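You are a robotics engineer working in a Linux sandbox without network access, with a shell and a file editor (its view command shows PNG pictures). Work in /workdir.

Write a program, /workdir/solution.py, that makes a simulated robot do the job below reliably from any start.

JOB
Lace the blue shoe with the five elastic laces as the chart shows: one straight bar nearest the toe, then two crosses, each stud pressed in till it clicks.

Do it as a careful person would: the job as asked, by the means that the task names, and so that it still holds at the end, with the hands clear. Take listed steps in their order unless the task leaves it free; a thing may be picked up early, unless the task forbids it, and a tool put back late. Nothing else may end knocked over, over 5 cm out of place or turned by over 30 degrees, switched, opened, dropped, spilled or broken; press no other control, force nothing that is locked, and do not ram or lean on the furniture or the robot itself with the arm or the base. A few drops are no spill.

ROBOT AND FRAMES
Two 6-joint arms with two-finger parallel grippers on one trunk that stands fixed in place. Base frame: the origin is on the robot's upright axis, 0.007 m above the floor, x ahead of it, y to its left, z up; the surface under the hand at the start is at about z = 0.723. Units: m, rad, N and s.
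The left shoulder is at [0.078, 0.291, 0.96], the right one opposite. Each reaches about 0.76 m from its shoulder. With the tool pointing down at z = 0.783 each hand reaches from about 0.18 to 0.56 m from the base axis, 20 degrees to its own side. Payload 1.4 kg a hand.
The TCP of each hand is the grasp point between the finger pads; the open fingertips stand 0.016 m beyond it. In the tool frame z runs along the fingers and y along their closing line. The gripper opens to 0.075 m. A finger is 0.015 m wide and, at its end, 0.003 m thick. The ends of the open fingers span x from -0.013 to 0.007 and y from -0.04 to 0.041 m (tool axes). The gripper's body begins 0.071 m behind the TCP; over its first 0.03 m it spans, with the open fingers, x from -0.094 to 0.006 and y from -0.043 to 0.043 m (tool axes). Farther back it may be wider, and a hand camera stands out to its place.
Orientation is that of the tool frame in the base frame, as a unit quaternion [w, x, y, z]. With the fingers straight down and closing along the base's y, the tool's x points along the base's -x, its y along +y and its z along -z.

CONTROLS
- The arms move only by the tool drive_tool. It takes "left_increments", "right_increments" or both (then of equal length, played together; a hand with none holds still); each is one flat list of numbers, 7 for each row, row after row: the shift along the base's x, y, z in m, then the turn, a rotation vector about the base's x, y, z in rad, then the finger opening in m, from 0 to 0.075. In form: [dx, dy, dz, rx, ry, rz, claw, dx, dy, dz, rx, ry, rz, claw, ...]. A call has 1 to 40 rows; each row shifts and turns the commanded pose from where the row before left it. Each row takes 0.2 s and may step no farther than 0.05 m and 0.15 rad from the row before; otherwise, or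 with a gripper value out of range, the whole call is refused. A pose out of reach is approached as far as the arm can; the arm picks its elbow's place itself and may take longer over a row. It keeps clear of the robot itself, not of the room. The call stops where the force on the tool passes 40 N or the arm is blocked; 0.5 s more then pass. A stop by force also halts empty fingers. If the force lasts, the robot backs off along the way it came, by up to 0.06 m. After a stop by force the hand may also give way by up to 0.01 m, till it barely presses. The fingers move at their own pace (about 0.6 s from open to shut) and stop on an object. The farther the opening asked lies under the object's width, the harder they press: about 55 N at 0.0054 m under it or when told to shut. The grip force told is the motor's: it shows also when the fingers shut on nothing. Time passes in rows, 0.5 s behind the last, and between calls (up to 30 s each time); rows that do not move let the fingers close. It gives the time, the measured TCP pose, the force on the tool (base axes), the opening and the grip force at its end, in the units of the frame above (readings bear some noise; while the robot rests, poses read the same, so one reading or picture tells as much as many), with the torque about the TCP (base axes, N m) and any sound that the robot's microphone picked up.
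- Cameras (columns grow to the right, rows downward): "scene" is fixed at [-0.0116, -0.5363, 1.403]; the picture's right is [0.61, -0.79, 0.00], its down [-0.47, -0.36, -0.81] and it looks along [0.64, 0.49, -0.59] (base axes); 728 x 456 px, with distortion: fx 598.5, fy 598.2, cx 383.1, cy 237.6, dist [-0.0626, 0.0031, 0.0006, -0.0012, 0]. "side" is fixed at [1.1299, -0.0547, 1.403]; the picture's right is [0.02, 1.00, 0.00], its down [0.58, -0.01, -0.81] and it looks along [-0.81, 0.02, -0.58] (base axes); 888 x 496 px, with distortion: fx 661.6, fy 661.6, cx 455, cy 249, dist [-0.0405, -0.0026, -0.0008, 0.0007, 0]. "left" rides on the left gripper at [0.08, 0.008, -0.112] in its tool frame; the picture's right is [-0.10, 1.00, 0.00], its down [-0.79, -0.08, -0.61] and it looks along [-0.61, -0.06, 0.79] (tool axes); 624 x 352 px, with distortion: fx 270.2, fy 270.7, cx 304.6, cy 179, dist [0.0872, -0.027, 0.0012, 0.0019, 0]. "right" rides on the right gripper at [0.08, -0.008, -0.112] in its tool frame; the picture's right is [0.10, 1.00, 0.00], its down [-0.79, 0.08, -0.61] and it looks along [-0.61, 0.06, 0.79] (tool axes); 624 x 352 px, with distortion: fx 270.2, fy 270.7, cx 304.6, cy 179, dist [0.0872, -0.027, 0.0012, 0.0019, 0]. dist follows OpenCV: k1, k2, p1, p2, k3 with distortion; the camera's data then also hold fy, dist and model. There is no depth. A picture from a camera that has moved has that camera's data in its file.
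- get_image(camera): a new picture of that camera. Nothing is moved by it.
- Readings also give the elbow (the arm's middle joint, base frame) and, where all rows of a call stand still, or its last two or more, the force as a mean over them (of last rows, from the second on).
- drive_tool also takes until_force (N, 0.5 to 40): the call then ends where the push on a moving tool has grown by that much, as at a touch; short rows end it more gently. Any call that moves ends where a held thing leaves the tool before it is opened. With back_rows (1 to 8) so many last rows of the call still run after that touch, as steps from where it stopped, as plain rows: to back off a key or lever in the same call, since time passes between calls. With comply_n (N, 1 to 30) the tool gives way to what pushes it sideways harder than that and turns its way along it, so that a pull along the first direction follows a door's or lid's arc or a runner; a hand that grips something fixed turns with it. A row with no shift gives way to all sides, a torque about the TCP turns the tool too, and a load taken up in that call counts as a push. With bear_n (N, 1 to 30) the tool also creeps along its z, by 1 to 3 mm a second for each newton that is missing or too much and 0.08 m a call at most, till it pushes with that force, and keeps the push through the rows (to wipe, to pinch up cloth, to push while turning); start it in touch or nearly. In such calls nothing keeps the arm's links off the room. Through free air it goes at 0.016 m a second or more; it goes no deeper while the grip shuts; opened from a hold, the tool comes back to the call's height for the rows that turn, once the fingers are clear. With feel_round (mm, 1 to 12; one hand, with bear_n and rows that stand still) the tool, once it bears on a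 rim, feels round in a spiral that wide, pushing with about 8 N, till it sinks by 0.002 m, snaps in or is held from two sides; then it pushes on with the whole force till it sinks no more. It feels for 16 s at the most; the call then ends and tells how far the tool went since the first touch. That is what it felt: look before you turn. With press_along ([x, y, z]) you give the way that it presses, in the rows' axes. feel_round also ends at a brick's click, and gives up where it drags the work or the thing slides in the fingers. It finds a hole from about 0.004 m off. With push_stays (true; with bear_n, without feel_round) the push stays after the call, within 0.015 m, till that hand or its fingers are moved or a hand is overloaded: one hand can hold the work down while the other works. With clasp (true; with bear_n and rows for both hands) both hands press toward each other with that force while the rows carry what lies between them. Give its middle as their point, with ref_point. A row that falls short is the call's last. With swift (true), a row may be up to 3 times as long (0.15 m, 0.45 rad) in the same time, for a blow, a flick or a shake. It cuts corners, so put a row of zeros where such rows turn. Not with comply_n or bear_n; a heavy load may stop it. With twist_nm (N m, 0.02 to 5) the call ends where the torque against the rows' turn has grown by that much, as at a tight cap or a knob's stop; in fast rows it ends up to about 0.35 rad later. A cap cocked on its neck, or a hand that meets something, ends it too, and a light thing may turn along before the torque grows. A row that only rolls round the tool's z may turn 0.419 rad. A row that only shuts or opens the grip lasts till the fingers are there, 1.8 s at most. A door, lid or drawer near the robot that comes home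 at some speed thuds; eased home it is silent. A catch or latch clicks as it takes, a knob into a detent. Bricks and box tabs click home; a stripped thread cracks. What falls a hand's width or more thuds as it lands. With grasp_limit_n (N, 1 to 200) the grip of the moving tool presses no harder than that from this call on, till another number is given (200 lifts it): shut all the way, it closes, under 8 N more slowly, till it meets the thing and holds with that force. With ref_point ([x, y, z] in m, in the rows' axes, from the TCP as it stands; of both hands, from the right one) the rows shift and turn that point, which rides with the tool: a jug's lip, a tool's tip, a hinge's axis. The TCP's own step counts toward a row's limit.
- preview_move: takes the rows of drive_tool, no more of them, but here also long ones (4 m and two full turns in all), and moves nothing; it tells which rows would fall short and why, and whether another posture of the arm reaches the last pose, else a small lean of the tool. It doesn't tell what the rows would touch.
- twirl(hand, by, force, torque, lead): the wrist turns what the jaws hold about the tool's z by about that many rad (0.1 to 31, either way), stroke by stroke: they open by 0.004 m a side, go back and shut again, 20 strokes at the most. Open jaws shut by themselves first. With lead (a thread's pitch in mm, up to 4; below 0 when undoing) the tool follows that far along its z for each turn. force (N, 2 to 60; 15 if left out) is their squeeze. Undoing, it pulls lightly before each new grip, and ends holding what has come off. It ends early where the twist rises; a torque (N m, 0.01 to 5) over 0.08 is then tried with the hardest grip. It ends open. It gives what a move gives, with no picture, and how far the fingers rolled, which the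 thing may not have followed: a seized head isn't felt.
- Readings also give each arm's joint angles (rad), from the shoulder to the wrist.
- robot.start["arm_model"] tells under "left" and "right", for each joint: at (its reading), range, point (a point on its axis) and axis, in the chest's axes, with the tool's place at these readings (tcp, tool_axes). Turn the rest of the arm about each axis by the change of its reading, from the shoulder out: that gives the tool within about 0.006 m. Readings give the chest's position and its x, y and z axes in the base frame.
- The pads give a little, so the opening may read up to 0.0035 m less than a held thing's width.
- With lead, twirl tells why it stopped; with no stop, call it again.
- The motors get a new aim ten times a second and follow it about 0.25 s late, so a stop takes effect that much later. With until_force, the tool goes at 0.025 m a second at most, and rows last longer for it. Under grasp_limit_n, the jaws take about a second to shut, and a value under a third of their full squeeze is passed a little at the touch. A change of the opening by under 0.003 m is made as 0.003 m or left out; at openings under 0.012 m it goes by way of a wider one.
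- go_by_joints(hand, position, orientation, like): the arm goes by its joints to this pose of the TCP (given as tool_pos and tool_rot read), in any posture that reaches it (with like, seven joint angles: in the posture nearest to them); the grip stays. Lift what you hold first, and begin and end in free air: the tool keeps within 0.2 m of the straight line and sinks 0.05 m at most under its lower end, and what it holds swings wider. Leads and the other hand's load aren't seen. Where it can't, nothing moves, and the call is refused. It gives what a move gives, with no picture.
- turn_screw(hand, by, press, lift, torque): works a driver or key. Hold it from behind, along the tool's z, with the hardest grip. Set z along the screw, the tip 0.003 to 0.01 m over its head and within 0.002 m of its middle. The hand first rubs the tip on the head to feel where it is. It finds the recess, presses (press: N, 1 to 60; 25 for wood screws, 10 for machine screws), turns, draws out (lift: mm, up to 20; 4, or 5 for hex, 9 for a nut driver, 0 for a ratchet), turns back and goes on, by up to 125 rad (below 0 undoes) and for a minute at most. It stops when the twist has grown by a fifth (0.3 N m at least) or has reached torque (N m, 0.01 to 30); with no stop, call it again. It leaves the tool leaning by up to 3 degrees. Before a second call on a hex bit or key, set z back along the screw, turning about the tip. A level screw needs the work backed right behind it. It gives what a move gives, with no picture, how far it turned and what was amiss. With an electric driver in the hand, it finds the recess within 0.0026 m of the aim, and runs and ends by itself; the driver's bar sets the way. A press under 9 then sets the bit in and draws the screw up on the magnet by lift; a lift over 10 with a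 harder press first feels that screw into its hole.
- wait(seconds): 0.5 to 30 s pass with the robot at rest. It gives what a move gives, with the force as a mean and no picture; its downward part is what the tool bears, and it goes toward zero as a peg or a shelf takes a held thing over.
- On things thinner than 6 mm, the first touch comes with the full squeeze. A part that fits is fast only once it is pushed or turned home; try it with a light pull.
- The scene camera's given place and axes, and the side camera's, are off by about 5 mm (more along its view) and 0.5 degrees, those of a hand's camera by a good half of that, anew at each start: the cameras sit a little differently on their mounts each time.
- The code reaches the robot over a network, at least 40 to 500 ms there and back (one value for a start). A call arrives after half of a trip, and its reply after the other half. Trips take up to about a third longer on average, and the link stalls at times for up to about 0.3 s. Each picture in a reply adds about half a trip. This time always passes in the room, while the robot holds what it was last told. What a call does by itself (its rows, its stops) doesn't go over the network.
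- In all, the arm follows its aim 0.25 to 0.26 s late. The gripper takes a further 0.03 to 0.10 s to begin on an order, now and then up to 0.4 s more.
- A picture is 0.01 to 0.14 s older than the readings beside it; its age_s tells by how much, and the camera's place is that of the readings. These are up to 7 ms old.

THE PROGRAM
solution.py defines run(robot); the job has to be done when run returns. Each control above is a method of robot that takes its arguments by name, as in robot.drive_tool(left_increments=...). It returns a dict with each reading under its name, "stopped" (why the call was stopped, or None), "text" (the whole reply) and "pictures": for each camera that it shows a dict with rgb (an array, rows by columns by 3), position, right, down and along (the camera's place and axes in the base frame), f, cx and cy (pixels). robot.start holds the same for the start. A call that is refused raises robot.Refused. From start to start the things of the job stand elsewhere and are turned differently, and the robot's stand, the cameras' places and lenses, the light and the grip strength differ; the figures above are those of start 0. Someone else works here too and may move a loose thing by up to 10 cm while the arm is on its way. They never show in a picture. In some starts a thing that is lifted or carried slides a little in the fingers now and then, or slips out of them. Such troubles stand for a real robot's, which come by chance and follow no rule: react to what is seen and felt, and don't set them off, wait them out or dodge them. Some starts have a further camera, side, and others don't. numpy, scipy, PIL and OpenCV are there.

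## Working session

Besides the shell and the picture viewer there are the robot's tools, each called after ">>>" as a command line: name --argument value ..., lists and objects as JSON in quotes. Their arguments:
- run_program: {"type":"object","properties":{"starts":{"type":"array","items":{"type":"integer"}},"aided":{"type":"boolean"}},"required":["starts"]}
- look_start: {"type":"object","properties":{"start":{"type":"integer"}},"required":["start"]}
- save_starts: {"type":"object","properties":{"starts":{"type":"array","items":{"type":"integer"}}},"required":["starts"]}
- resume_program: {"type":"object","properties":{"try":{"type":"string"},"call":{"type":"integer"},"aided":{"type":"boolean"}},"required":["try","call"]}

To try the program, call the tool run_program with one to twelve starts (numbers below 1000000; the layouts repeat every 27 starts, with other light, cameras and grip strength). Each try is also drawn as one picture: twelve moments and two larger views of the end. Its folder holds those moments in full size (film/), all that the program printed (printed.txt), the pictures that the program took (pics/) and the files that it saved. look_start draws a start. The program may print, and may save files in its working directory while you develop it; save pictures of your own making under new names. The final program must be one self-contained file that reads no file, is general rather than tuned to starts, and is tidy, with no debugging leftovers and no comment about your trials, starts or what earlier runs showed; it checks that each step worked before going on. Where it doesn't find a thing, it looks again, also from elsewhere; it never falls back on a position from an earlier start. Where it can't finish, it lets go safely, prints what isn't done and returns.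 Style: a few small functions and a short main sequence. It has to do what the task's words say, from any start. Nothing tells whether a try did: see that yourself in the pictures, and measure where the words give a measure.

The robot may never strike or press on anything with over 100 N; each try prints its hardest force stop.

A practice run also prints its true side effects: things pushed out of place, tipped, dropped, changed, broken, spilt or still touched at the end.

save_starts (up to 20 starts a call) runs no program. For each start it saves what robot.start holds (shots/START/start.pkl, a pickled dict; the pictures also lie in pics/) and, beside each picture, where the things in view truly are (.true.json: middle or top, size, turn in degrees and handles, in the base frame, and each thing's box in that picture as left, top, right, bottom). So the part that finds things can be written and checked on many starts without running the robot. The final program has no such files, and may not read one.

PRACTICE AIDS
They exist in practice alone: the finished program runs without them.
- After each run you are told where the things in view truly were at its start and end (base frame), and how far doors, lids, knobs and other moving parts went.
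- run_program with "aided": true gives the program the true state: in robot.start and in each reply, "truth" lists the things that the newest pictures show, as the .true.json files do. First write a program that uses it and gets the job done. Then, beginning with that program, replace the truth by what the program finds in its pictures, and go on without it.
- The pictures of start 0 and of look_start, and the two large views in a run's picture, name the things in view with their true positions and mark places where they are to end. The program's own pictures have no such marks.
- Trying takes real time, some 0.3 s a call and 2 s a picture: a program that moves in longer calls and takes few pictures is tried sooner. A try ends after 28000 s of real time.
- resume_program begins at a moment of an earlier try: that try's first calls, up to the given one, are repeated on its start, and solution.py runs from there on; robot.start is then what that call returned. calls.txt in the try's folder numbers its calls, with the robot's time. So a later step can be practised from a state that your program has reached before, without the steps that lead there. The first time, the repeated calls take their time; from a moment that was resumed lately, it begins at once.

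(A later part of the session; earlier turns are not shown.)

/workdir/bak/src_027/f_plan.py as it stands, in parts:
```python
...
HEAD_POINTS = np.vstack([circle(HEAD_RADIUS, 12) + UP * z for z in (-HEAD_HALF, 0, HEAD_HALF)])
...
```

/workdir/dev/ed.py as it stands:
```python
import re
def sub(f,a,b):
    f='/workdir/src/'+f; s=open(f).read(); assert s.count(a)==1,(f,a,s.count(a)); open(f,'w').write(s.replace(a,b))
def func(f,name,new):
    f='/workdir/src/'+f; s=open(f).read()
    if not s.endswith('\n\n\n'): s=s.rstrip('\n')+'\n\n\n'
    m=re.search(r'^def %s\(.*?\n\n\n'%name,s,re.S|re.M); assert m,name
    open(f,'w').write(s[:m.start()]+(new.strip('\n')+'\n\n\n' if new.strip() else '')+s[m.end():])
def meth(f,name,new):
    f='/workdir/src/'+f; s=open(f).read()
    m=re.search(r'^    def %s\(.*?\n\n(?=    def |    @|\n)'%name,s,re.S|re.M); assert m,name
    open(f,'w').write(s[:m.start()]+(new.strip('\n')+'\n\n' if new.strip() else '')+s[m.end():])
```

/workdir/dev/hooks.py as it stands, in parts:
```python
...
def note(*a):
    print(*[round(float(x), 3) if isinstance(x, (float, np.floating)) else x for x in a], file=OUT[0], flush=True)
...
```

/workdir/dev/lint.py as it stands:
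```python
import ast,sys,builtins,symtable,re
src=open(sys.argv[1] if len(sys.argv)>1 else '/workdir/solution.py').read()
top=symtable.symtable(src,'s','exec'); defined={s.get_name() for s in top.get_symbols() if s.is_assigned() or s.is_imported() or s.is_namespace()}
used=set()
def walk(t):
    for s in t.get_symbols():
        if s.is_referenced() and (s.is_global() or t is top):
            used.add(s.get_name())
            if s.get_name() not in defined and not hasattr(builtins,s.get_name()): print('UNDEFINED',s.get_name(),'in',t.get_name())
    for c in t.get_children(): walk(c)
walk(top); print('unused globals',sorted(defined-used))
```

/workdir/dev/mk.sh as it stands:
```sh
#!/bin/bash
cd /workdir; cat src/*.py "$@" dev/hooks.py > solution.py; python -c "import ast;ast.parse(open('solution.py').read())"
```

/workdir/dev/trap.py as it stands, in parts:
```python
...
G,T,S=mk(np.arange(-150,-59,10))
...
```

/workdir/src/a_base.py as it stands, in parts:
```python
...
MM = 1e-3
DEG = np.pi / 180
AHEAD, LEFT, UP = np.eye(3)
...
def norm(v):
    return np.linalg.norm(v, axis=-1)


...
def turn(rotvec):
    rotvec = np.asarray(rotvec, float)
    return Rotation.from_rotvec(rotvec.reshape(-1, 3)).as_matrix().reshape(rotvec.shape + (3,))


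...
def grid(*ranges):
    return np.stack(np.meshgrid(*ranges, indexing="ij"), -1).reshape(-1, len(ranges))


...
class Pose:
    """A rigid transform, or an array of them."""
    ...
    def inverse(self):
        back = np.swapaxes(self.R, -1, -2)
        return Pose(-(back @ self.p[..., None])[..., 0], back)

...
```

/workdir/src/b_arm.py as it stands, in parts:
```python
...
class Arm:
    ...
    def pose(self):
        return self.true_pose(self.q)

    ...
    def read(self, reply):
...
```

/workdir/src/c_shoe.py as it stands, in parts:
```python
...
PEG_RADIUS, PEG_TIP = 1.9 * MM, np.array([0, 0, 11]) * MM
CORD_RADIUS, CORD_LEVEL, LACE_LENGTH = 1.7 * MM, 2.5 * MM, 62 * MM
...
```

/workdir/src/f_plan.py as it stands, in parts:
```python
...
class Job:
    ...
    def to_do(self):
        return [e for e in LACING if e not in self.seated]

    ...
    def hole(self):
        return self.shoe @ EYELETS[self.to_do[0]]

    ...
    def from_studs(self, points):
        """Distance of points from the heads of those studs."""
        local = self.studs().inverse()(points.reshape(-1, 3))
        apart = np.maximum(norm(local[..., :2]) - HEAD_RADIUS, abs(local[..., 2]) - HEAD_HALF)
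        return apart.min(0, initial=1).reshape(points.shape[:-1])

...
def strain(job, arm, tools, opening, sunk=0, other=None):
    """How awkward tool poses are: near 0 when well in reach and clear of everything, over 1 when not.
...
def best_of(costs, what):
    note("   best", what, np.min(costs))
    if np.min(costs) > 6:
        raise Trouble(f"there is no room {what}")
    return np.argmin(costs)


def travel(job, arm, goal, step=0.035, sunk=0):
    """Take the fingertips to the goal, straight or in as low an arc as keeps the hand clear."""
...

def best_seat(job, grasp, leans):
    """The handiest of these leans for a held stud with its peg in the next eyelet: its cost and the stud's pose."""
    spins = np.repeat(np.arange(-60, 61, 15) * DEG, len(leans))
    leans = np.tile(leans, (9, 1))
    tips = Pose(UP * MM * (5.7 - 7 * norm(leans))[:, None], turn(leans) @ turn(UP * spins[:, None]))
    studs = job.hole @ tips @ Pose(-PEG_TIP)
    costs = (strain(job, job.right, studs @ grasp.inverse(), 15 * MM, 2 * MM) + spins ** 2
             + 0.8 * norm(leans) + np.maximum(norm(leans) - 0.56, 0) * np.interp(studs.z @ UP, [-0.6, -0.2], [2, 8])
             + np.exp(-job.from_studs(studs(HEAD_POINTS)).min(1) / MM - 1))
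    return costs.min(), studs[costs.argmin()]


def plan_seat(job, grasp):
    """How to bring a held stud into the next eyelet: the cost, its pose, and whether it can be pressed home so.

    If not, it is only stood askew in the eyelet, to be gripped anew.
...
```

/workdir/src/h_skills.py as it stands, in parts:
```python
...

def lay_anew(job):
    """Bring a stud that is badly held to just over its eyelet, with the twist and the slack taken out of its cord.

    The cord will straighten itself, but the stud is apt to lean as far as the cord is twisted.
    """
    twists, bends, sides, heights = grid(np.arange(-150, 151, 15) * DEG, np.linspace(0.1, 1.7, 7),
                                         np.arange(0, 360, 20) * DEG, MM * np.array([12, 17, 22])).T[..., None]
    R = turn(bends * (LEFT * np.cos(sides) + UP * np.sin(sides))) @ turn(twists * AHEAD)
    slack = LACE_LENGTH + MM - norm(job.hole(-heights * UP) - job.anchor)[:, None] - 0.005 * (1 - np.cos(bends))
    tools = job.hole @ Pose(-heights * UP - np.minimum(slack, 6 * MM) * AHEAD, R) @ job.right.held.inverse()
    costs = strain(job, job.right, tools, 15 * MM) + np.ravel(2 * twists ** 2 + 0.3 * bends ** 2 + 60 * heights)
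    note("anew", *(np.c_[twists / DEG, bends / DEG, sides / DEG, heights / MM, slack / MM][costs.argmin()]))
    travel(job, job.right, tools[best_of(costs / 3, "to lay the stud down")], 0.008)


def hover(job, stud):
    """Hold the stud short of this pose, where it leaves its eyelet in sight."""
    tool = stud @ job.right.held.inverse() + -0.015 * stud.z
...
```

```bash
cd /workdir && ls runs | tail -5; grep -n "anew\|TRUE\|STATE\|^loose\|TROUBLE\|^grasp\|^aim" runs/055_start9009/out.txt | cut -c1-170 | head -50; sed -n '/^class Arm/,/^def calibrate_camera/p' src/b_arm.py
```

```text
051_start9009
052_start3003
053_start3003
054_start3003
055_start9009
1:==== STATE 0 seated [5, 0, 7, 1, 6, 2, 9, 3, 8]
44:loose [ 69.46 -30.86  36.32] [-0.98  0.18  0.03] [0.16 0.78 0.6 ] 0.923
47:grasp [ 1.71  0.   13.9 ] [ 0.87  0.   -0.5 ] [0.13 0.97 0.22] reach 0.432 0.0 [ 0.  0. -1.]
64:==== STATE 24 seated [5, 0, 7, 1, 6, 2, 9, 3, 8]
65:anew 15.0 97.403 80.0 22.0 -5.451
69:!!!! TROUBLE the stud cannot be brought to its eyelet in this grip insert<seat
70:   TRUE [0.632, -0.242, 0.868] yaw -48.0 tilt 71
96:==== STATE 31 seated [5, 0, 7, 1, 6, 2, 9, 3, 8]
119:loose [ 71.37 -31.57  35.96] [-0.97  0.23  0.12] [0.25 0.91 0.32] 0.885
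122:grasp [ 1.71  0.   13.9 ] [ 0.87  0.   -0.5 ] [0.25 0.87 0.43] reach 1.012 0.0 [-0.  0. -1.]
145:==== STATE 52 seated [5, 0, 7, 1, 6, 2, 9, 3, 8]
146:anew 30.0 97.403 100.0 22.0 -5.451
150:!!!! TROUBLE the stud cannot be brought to its eyelet in this grip insert<seat
151:   TRUE [0.631, -0.247, 0.87] yaw -43.0 tilt 53
176:==== STATE 58 seated [5, 0, 7, 1, 6, 2, 9, 3, 8]
197:loose [33.53 14.09 27.8 ] [ 0.4   0.63 -0.66] [0.57 0.39 0.72] 0.538
204:loose [63.66 17.22 47.63] [ 0.48  0.7  -0.53] [ 0.7  -0.67 -0.26] 0.24
227:loose [32.81 17.44 29.17] [ 0.64 -0.76  0.12] [0.53 0.55 0.65] 0.605
233:loose [84.47 41.77 15.01] [ 0.57 -0.59 -0.57] [-0.68  0.05 -0.73] -0.123
240:loose [70.07 11.24 40.75] [ 0.08  0.87 -0.48] [-0.71  0.38  0.58] 0.395
245:loose [53.01 33.01  9.79] [ 0.41 -0.67 -0.63] [-0.77 -0.62  0.15] -0.377
250:!!!! TROUBLE there is no room to look best_of<peek<find_loose<take_from_shoe<advance<lace
259:==== STATE 88 seated [5, 0, 7, 1, 6, 2, 9, 3, 8]
280:loose [33.76 13.12 28.28] [ 0.45  0.61 -0.65] [0.46 0.46 0.76] 0.584
287:loose [56.75 41.36  1.85] [ 0.56 -0.24 -0.79] [-0.29 -0.95  0.08] 0.011
309:loose [30.21 16.82 28.79] [0.49 0.32 0.81] [ 0.73 -0.66 -0.18] 0.591
316:loose [70.33 11.31 41.13] [ 0.08  0.89 -0.45] [-0.71  0.37  0.6 ] 0.293
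321:loose [54.11 33.61  8.92] [ 0.41 -0.66 -0.63] [-0.62 -0.71  0.34] -0.417
326:!!!! TROUBLE there is no room to look best_of<peek<find_loose<take_from_shoe<advance<lace
335:==== STATE 118 seated [5, 0, 7, 1, 6, 2, 9, 3, 8]
357:loose [32.35 14.16 29.5 ] [ 0.32 -0.95 -0.01] [-0.42 -0.15  0.89] 0.528
364:loose [72.31 11.1  40.41] [ 0.24  0.85 -0.47] [-0.8   0.45  0.41] 0.286
371:loose [56.14 41.06  1.98] [ 0.56 -0.24 -0.79] [-0.5  -0.86 -0.09] 0.006
394:loose [30.58 15.79 29.75] [ 0.69  0.48 -0.54] [ 0.65 -0.74  0.17] 0.62
400:loose [85.7  42.63 16.88] [ 0.58 -0.59 -0.56] [ 0.32 -0.47  0.82] -0.146
405:loose [54.31 33.85  8.65] [ 0.42 -0.66 -0.63] [-0.59 -0.72  0.36] -0.388
412:loose [70.52 12.14 40.74] [ 0.11  0.81 -0.58] [-0.6   0.52  0.61] 0.269
417:!!!! TROUBLE there is no room to look best_of<peek<find_loose<take_from_shoe<advance<lace
426:==== STATE 148 seated [5, 0, 7, 1, 6, 2, 9, 3, 8]
446:loose [32.56 13.3  29.82] [ 0.46  0.67 -0.58] [0.34 0.47 0.81] 0.512
468:loose [32.75 16.03 28.77] [0.75 0.31 0.58] [ 0.35 -0.94  0.04] 0.638
475:loose [69.64 11.36 40.83] [ 0.08  0.88 -0.46] [-0.72  0.37  0.59] 0.286
480:loose [53.22 33.23  9.96] [ 0.41 -0.66 -0.63] [-0.61 -0.71  0.35] -0.366
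485:!!!! TROUBLE there is no room to look best_of<peek<find_loose<take_from_shoe<advance<lace
494:==== STATE 178 seated [5, 0, 7, 1, 6, 2, 9, 3, 8]
516:loose [32.18 14.61 28.12] [0.45 0.4  0.8 ] [ 0.38 -0.9   0.23] 0.609
523:loose [58.8  41.86  0.25] [ 0.56 -0.24 -0.79] [-0.44 -0.89 -0.05] -0.01
530:loose [72.09 11.01 39.83] [ 0.28  0.82 -0.5 ] [-0.77  0.5   0.4 ] 0.295
553:loose [32.18 14.24 29.71] [ 0.92 -0.09 -0.38] [0.29 0.81 0.51] 0.582
560:loose [71.36 15.04 40.4 ] [-0.13 -0.98  0.13] [-0.78  0.18  0.59] 0.359
class Arm:
    """Kinematics and motion of one arm. Joint friction is met by commanding each joint a little ahead."""

    def __init__(self, robot, side):
        self.robot, self.side = robot, side
        self.sign = 1 if side == "right" else -1
        self.base = np.array([0.06, -0.3 * self.sign, 0.96])
        self.low, self.high = np.array(robot.start["arm_model"][side]["range"])[JOINTS].T
        self.set_errors(np.zeros(14))
        self.lag = FRICTION_LAG.copy()
        self.mount = self.held = None
        self.claw, self.clicked = 0.075, False
        self.command = np.array(robot.start[side + "_joint angles"])[JOINTS]
        self.read(robot.start)

    def forward(self, q):
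        q = np.moveaxis(q, -1, 0)[..., None]
        out = AHEAD * np.cos(q[0]) + LEFT * np.sin(self.sign * q[0])

        def link(angle):
            return out * np.sin(angle) + UP * np.cos(angle)

        pitch = q[1] + q[2] + q[3]
        wrist = (self.base + SHOULDER_OUT * out + UPPER_ARM * link(q[1])
                 + FOREARM * link(q[1] + q[2] - FOREARM_BEND) + WRIST * link(pitch))
        z = link(pitch) * np.sin(q[4]) + self.sign * np.cross(UP, out) * np.cos(q[4])
        x = link(pitch + np.pi / 2)
        R = axes(z, x * np.cos(q[5]) + self.sign * np.cross(z, x) * np.sin(q[5]))
        return Pose(wrist + R @ TCP_FROM_WRIST, R)

    def solve(self, pose):
        """Joint readings for a true pose, and the angle to spare before a limit (below 0: out of reach)."""
        pose = self.stand.inverse() @ pose @ self.hand.inverse()
        wrist = pose.p - pose.R @ TCP_FROM_WRIST - self.base
        out = unit(wrist * [1, 1, 0])
        pitch = np.arctan2(dot(pose.z, out), pose.z[..., 2]) % (2 * np.pi)
        x = out * np.cos(pitch)[..., None] - UP * np.sin(pitch)[..., None]
        roll = self.sign * np.arctan2(dot(np.cross(x, pose.x), pose.z), dot(x, pose.x))
        swing = np.arccos(np.clip(self.sign * dot(pose.z, np.cross(UP, out)), -1, 1))
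        far = dot(wrist, out) - SHOULDER_OUT - WRIST * np.sin(pitch)
        high = wrist[..., 2] - WRIST * np.cos(pitch)
        stretch = (far ** 2 + high ** 2 - UPPER_ARM ** 2 - FOREARM ** 2) / (2 * UPPER_ARM * FOREARM)
        bend = np.arccos(np.clip(stretch, -1, 0.955))
        lift = np.arctan2(far, high) - np.arctan2(FOREARM * np.sin(bend), UPPER_ARM + FOREARM * np.cos(bend))
        elbow = bend + FOREARM_BEND
        q = np.stack([self.sign * np.arctan2(out[..., 1], out[..., 0]), lift, elbow,
                      pitch - lift - elbow, swing, roll], -1)
        q -= self.offset + sag(q - self.offset)
        shoulder = self.base + SHOULDER_OUT * out
        true_span = norm(self.stand(shoulder + far[..., None] * out + high[..., None] * UP) - shoulder)
        return q, np.minimum.reduce([np.minimum(q - self.low, self.high - q).min(-1), np.sin(swing) - 0.35,
                                     3 * (0.957 - stretch), 22 * (0.508 - true_span)])

    def reaching(self, path, places):
        """Joint readings near those of a path, and clear of their limits, that have the fingertips at these places."""
        low, high = self.low + 0.04, self.high - 0.04
        low[2], low[4], high[4] = 0.6, 0.46, np.pi - 0.46
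        for _ in range(8):
            tips = self.true_pose(path)(FINGERTIP)[:, None]
            slopes = (self.true_pose(path[:, None] + 1e-5 * np.eye(6))(FINGERTIP) - tips) / 1e-5
            path = np.clip(path + ((places[:, None] - tips) @ np.linalg.pinv(slopes))[:, 0], low, high)
        return path

    def jacobian(self, q):
        here, moved = self.forward(q), self.forward(q + 1e-5 * np.eye(6))
        return np.c_[moved.p - here.p, rotvec(moved.R @ here.R.T)].T / 1e-5

    def true_pose(self, q):
        return self.stand @ self.forward(q + self.offset + sag(q)) @ self.hand

    def set_errors(self, errors):
        """Take on the joints' offsets (6), the hand's own (6) and the lean of the arm's base (2)."""
        self.offset = errors[:6]
        self.hand = Pose(MM * np.array([-0.8, 0, -0.7])).nudged(errors[6:12])
        self.stand = Pose(R=turn([errors[12], errors[13] - 0.017, 0]))
        middle = np.array([0, 0.5, 1.7, 1.1, np.pi / 2, 0])
        self.stand += self.forward(middle).p - self.true_pose(middle).p

    @property
    def pose(self):
        return self.true_pose(self.q)

    @property
    def holding(self):
        return self.held is not None and 7.5 * MM < self.width < 12 * MM

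    def read(self, reply):
        q = np.array(reply[self.side + "_joint angles"])[JOINTS]
        J = self.jacobian(q)[:3]
        rest = reply[self.side + "_tool_pos"] - self.forward(q).p
        q += J.T @ np.linalg.solve(J @ J.T + 0.03 * np.eye(3), rest)
        self.q = q - np.clip(3 * (self.command - q), -GEAR_PLAY, GEAR_PLAY)
        self.width = reply[self.side + "_grip_width"]
        self.listen(reply)
        note_reply(self, reply)

    def listen(self, reply):
        self.clicked |= "snap" in reply["text"] or "click" in reply["text"]
        return reply

    def increments(self, path):
        poses = self.forward(np.array(path))
        return np.c_[np.diff(poses.p, axis=0), rotvec(poses.R[1:] @ poses.inverse().R[:-1])]

    def drive(self, commands, claws=()):
        """Send joint commands, one a row, as the tool increments that they amount to."""
        path = [self.command]
        for q in np.clip(commands, self.low + 0.02, self.high - 0.02):
            eighths = self.increments(np.linspace(path[-1], q, 9))
            parts = int(8 * (norm(eighths.reshape(8, 2, 3)) / (0.045, 0.135)).max()) + 1
            path += list(np.linspace(path[-1], q, parts + 1)[1:])
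        rows = np.c_[self.increments(path), np.full(len(path) - 1, self.claw)]
        rows[:len(claws), 6] = claws
        for first in range(0, len(rows), 40):
            reply = self.robot.drive_tool(**{self.side + "_increments": rows[first:first + 40].ravel().tolist()})
            self.command = path[min(first + 40, len(rows))]
            self.read(reply)
            note_move(self)
            if reply["stopped"] or "out of reach" in reply["text"]:
                self.command = self.q
                self.anchor()
                raise Trouble(f"the {self.side} arm was stopped")

    def anchor(self):
        """Make the commanded pose known again, as the robot may have changed it."""
        q, here = self.q, self.forward(self.q)
        with suppress(self.robot.Refused):
            reply = self.robot.go_by_joints(
                hand=self.side, position=here.p.tolist(), like=np.insert(q, 2, 0).tolist(),
                orientation=np.roll(Rotation.from_matrix(here.R).as_quat(), 1).tolist())
            self.command = q
            self.read(reply)

    def resting(self):
        """The command that holds the joints where they are, well short of making them slip."""
        return self.q + np.clip(self.command - self.q, *(0.5 * self.lag[::-1]))

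    def follow(self, path, free=True):
        """Move through joint readings; in free air, learn how far each joint trails its command."""
        last, way, commands = self.q, np.zeros(6), [self.resting()]
        for q in path:
            moving = abs(q - last) > 0.001
            way, last = np.where(moving, np.sign(q - last), way), np.where(moving, q, last)
            commands.append(np.where(moving, q + np.where(way > 0, *self.lag), commands[-1]))
        before, (*commands, end) = self.q, commands
        easing = [end + (commands[-1] - end) * left for left in (0.4, 0.18, 0.07, 0, 0)]
        self.drive(commands[1:] + easing)
        trail = self.command - self.q
        for k, sense in enumerate((1, -1)):
            trust = np.where(sense * (self.q - before) > 0.002, 0.4, 0.8 * (sense * (trail - self.lag[k]) > 0))
            ratio = np.clip(trail / FRICTION_LAG[k], 0.2, 2.0)
            self.lag[k] += free * trust * (way == sense) * (ratio * FRICTION_LAG[k] - self.lag[k])

    def move(self, goal, step, free=True):
        """Go to a pose with the fingertips in a straight line, easing in."""
        here = self.pose
        shift, spin = goal(FINGERTIP) - here(FINGERTIP), rotvec(goal.R @ here.R.T)
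        count = int(1.25 * max(norm(shift) / step, norm(spin) / min(20 * step, 0.125))) + 1
        t = np.interp(np.arange(1, count + 1) / count, [0, 0.6, 0.8, 1], [0, 0.74, 0.93, 1])[:, None]
        path, spare = self.solve(pointing(here(FINGERTIP) + shift * t, turn(spin * t) @ here.R))
        if spare[-1] < 0:
            raise Trouble(f"the {self.side} hand cannot reach there")
        self.follow(path, free)

    def settle(self, goal, within):
        """Creep to a pose till the readings agree with it."""
        lag = self.lag.copy()
        for allowed in np.geomspace(within, 3 * MM, 8):
            self.move(goal, 0.008)
            note("settle", (goal.inverse() @ self.pose).p / MM, (self.q - self.solve(goal)[0]) * 1e3)
            if norm(self.pose.p - goal.p) < allowed:
                return
        self.lag = lag
        raise Blocked(f"something is in the way of the {self.side} hand")

    def grip(self):
        """Bring the fingers up to a stud little by little, then shut them."""
        claws, self.claw = np.linspace(self.claw, 2 * HEAD_RADIUS, 3), 0
        self.drive([self.resting()] * 6, claws)

    def release(self, opening):
        """Open the fingers, which may make the robot shift the commanded pose."""
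        self.claw, self.held = opening, None
        self.read(self.robot.drive_tool(**{self.side + "_increments": [0] * 6 + [opening]}))
        note_move(self)
        self.anchor()

    def look(self):
        view = View(self.listen(self.robot.get_image(camera=self.side))["pictures"][self.side])
        if self.mount is None:
            self.mount = self.forward(self.q).inverse() @ view.pose
        view.pose, view.q, view.tool, view.width = self.pose @ self.mount, self.q, self.pose, self.width
        note_view(self, view)
        return view


# ---------------------------------------------------------------- pictures

class View:
    """A picture with its camera's pose and lens."""

    def __init__(self, picture):
        self.rgb = np.asarray(picture["rgb"], np.float32)
        self.pose = Pose(picture["position"], axes(picture["along"], picture["right"]))
        self.focal = np.array([picture["f"], picture.get("fy", picture["f"])])
        self.centre = np.array([picture["cx"], picture["cy"]])
        self.dist = np.array(picture.get("dist", np.zeros(5)), float)

    def at(self, pose):
        view = copy.copy(self)
        view.pose = pose
        return view

    def project(self, points):
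        local = (points - self.pose.p) @ self.pose.R
        x, y = np.moveaxis(local[..., :2] / np.maximum(local[..., 2:], 1e-3), -1, 0)
        k1, k2, p1, p2, k3 = self.dist
        r = np.minimum(x * x + y * y, 3)
        gain = 1 + r * (k1 + r * (k2 + r * k3))
        return self.centre + self.focal * np.stack([x * gain + 2 * p1 * x * y + p2 * (r + 2 * x * x),
                                                    y * gain + 2 * p2 * x * y + p1 * (r + 2 * y * y)], -1)

    def rays(self, pixels):
        flat = ((np.asarray(pixels, float) - self.centre) / self.focal).reshape(-1, 1, 2)
        flat = cv2.undistortPoints(flat, np.eye(3), self.dist)[:, 0]
        return unit(np.c_[flat, np.ones(len(flat))] @ self.pose.R.T)

    def pixel_size(self, points):
        return (points - self.pose.p) @ self.pose.z / self.focal[0]


def realign(view, thing, marks, found, spread):
    """A level thing slid so that its marks come to the pixels where they were found."""
    pixels = np.reshape(list(found.values()), (-1, 2))
    return slid(thing, fit(lambda x: view.project(slid(thing, x)(marks[list(found)])) - pixels, spread))


def sample(image, pixels, order=1):
    return map_coordinates(image, [pixels[..., 1], pixels[..., 0]], order=order)


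def blur(image, sigma):
    return cv2.GaussianBlur(np.asarray(image, np.float32), (0, 0), sigma)


def edges(image, pixels, normals, span):
    """Where the image rises most steeply along each normal, and how steeply (0 where there is no edge)."""
    steps = np.arange(-span, span + 0.01, 0.05)
    slope = np.gradient(sample(image, pixels[:, None] + steps[:, None] * normals[:, None], 3), 0.05, axis=1)
    best = slope.argmax(1)
    return pixels + steps[best, None] * normals, slope.max(1) * (abs(steps[best]) < span - 0.12)


# ---------------------------------------------------------------- the hand

# Straight edges of a finger's outline: x, distance from its pad, z (tool frame).
FINGER_EDGES = MM * np.array([[(-36, 1.24, -20), (-8.39, -0.26, 11)], [(-2.5, 0.14, 16), (6.5, 0.11, 16)],
                              [(6.5, 0.11, 16), (6.5, 2.2, 16)], [(6.89, 3.05, 14), (6.87, 6.29, -4)],
                              [(7.15, 8.4, -14), (7.1, 14.33, -28)]])
FINGER_SAMPLES = (24, 8, 3, 16, 12)
FINGERTIP = np.array([1, 0, 15]) * MM
SIGHT = unit([-0.53, 0, 0.85])


def pointing(place, R):
    """The tool pose that has the fingertips at this place."""
    return Pose(place - R @ FINGERTIP, R)


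def finger_outline(view, width, side):
    """Pixels on the outline of one finger, with their outward normals; the view is in the tool frame."""
    def pixels(slide):
        points = np.vstack([a + (b - a) * (np.arange(1, n + 1)[:, None] / (n + 1) + slide)
                            for (a, b), n in zip(FINGER_EDGES, FINGER_SAMPLES)])
        return view.project((points + LEFT * width / 2) * [1, side, 1])

    along = pixels(0.01) - pixels(0)
    return pixels(0), unit(along[:, ::-1] * [side, -side])


def calibrate_camera(arm, view):
```

```bash
cd /workdir && cp -r src bak/src_055 && cat > /tmp/e.py <<'EOF'
exec(open('/workdir/dev/ed.py').read())
func('f_plan.py','best_seat','''
def best_seat(job, grasp, leans):
    """The handiest of these leans for a held stud with its peg in the next eyelet: its cost and the stud's pose.

    The top cross sets out a little toward the toe, which keeps its free studs from rolling off the collar.
    """
    spins, toeward = np.repeat(np.arange(-60, 61, 15) * DEG, len(leans)), 18 * DEG * (job.to_do[0] > 7)
    leans = np.tile(leans, (9, 1))
    tips = Pose(UP * MM * (5.7 - 7 * norm(leans))[:, None], turn(leans) @ turn(np.outer(spins + toeward, UP)))
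    studs = job.hole @ tips @ Pose(-PEG_TIP)
    costs = (strain(job, job.right, studs @ grasp.inverse(), 15 * MM, 2 * MM) + spins ** 2
             + 0.8 * norm(leans) + np.maximum(norm(leans) - 0.56, 0) * np.interp(studs.z @ UP, [-0.6, -0.2], [2, 8])
             + np.exp(-job.from_studs(studs(HEAD_POINTS)).min(1) / MM - 1))
    return costs.min(), studs[costs.argmin()]
''')
func('h_skills.py','lay_anew','''
def lay_anew(job):
    """Bring a stud that is badly held to just over its eyelet, with the twist and the slack taken out of its cord.

    The cord will straighten itself, but the stud is apt to lean as far as the cord is twisted.
    """
    arm, opening = job.right, 23 * MM
    twists, bends, sides, heights = grid(np.arange(-150, 151, 10) * DEG, np.linspace(0.1, 1.5, 8),
                                         np.arange(0, 360, 15) * DEG, [11 * MM, 15 * MM]).T[..., None]
    R = turn(bends * (LEFT * np.cos(sides) + UP * np.sin(sides))) @ turn(twists * AHEAD)
    slack = LACE_LENGTH + MM - norm(job.hole(-heights * UP) - job.anchor)[:, None] - 0.005 * (1 - np.cos(bends))
    tools = job.hole @ Pose(-heights * UP - np.minimum(slack, 6 * MM) * AHEAD, R) @ arm.held.inverse()
    costs = strain(job, arm, tools, opening) + np.ravel(2 * twists ** 2 + 0.3 * bends ** 2 + 100 * heights)
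    note("anew", *(np.c_[twists / DEG, bends / DEG, sides / DEG, heights / MM, slack / MM][costs.argmin()]))
    travel(job, arm, tools[best_of(costs / 3, "to lay the stud down")], 0.008)
    arm.claw = opening
''')
EOF
python /tmp/e.py; cat dev/trap.py | head -40; cat > /tmp/top.py <<'EOF'


LACING = [9, 3, 8, 4]
MAX_TROUBLES = 5
EOF
dev/mk.sh /tmp/top.py; python dev/lint.py; python - <<'EOF'
print([ (s,s%27) for s in range(300,420) if s%27 in (6,13,18,10)])
EOF
```

```text
import sys; exec(open('/workdir/dev/off.py').read())
OUT[0]=open('/dev/null','w')
def mk(tilts):
    spin, tilt, shallow, ahead = grid(np.arange(0, 360, 15) * DEG, tilts * DEG, [0, 1], [0, 1]).T
    R, slant = turn(-LEFT * tilt[:, None]) @ turn(UP * spin[:, None]), abs(np.sin(tilt))
    over_cord = abs(np.sin(spin)) > 0.55
    depth = np.where(over_cord, 0.3 - 1.5 * slant ** 2, 2 - 3.2 * slant) - shallow * (1.3 + 2 * slant)
    shift = np.outer(1 - 3 * slant ** 4, UP) + np.outer(2.5 * ahead, AHEAD) - depth[:, None] * R[..., 2]
    return Pose(FINGERTIP + MM * shift, R), (tilt/DEG).round(), (spin/DEG).round()
G,T,S=mk(np.arange(-150,-59,10))
for a in sys.argv[1:]:
    r,s=a.split(':'); D=load(r,s)
    for n in (7,9):
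        c=[c for c,st in D['state'].items() if c!='shoe' and len(st['seated'])==7][0]
        job=jobof(D,c,int(s)); job.seated=LACING[:n]; job.laid=True; job.right.claw=OPENING
        stud=job.shoe@Pose(MM*np.array([70.5,-32,36]),axes([-1,0.1,0],[0,.85,.5]))
        tools=stud@G.inverse(); st=strain(job,job.right,tools,16*MM,0); sp=job.right.solve(tools)[1]
        o=[]
        for t in np.unique(T)[::-1]:
            ks=np.where(T==t)[0]; ks=ks[np.argsort(st[ks])[:12]]
            if st[ks[0]]>30: o.append('%d:-(%.2f)'%(-t,sp[T==t].max())); continue
            c=[(st[k],best_seat(job,G[k],ASKEW)[0],S[k]) for k in ks if st[k]<30]
            b=min(c,key=lambda c:c[0]+c[1]); o.append('%d:%.1f+%.1f@%d'%(-t,b[0],min(b[1],99),b[2]))
        print(a,n,job.shoe.p[:2],'%.0f'%(np.arctan2(*job.shoe.x[1::-1])/DEG),*o[:8])
print(job.right.low,job.right.high)
UNDEFINED SAVED in note_resume
unused globals ['MAX_TROUBLES', 'contextlib', 'time']
[(303, 6), (307, 10), (310, 13), (315, 18), (330, 6), (334, 10), (337, 13), (342, 18), (357, 6), (361, 10), (364, 13), (369, 18), (384, 6), (388, 10), (391, 13), (396, 18), (411, 6), (415, 10), (418, 13)]
```

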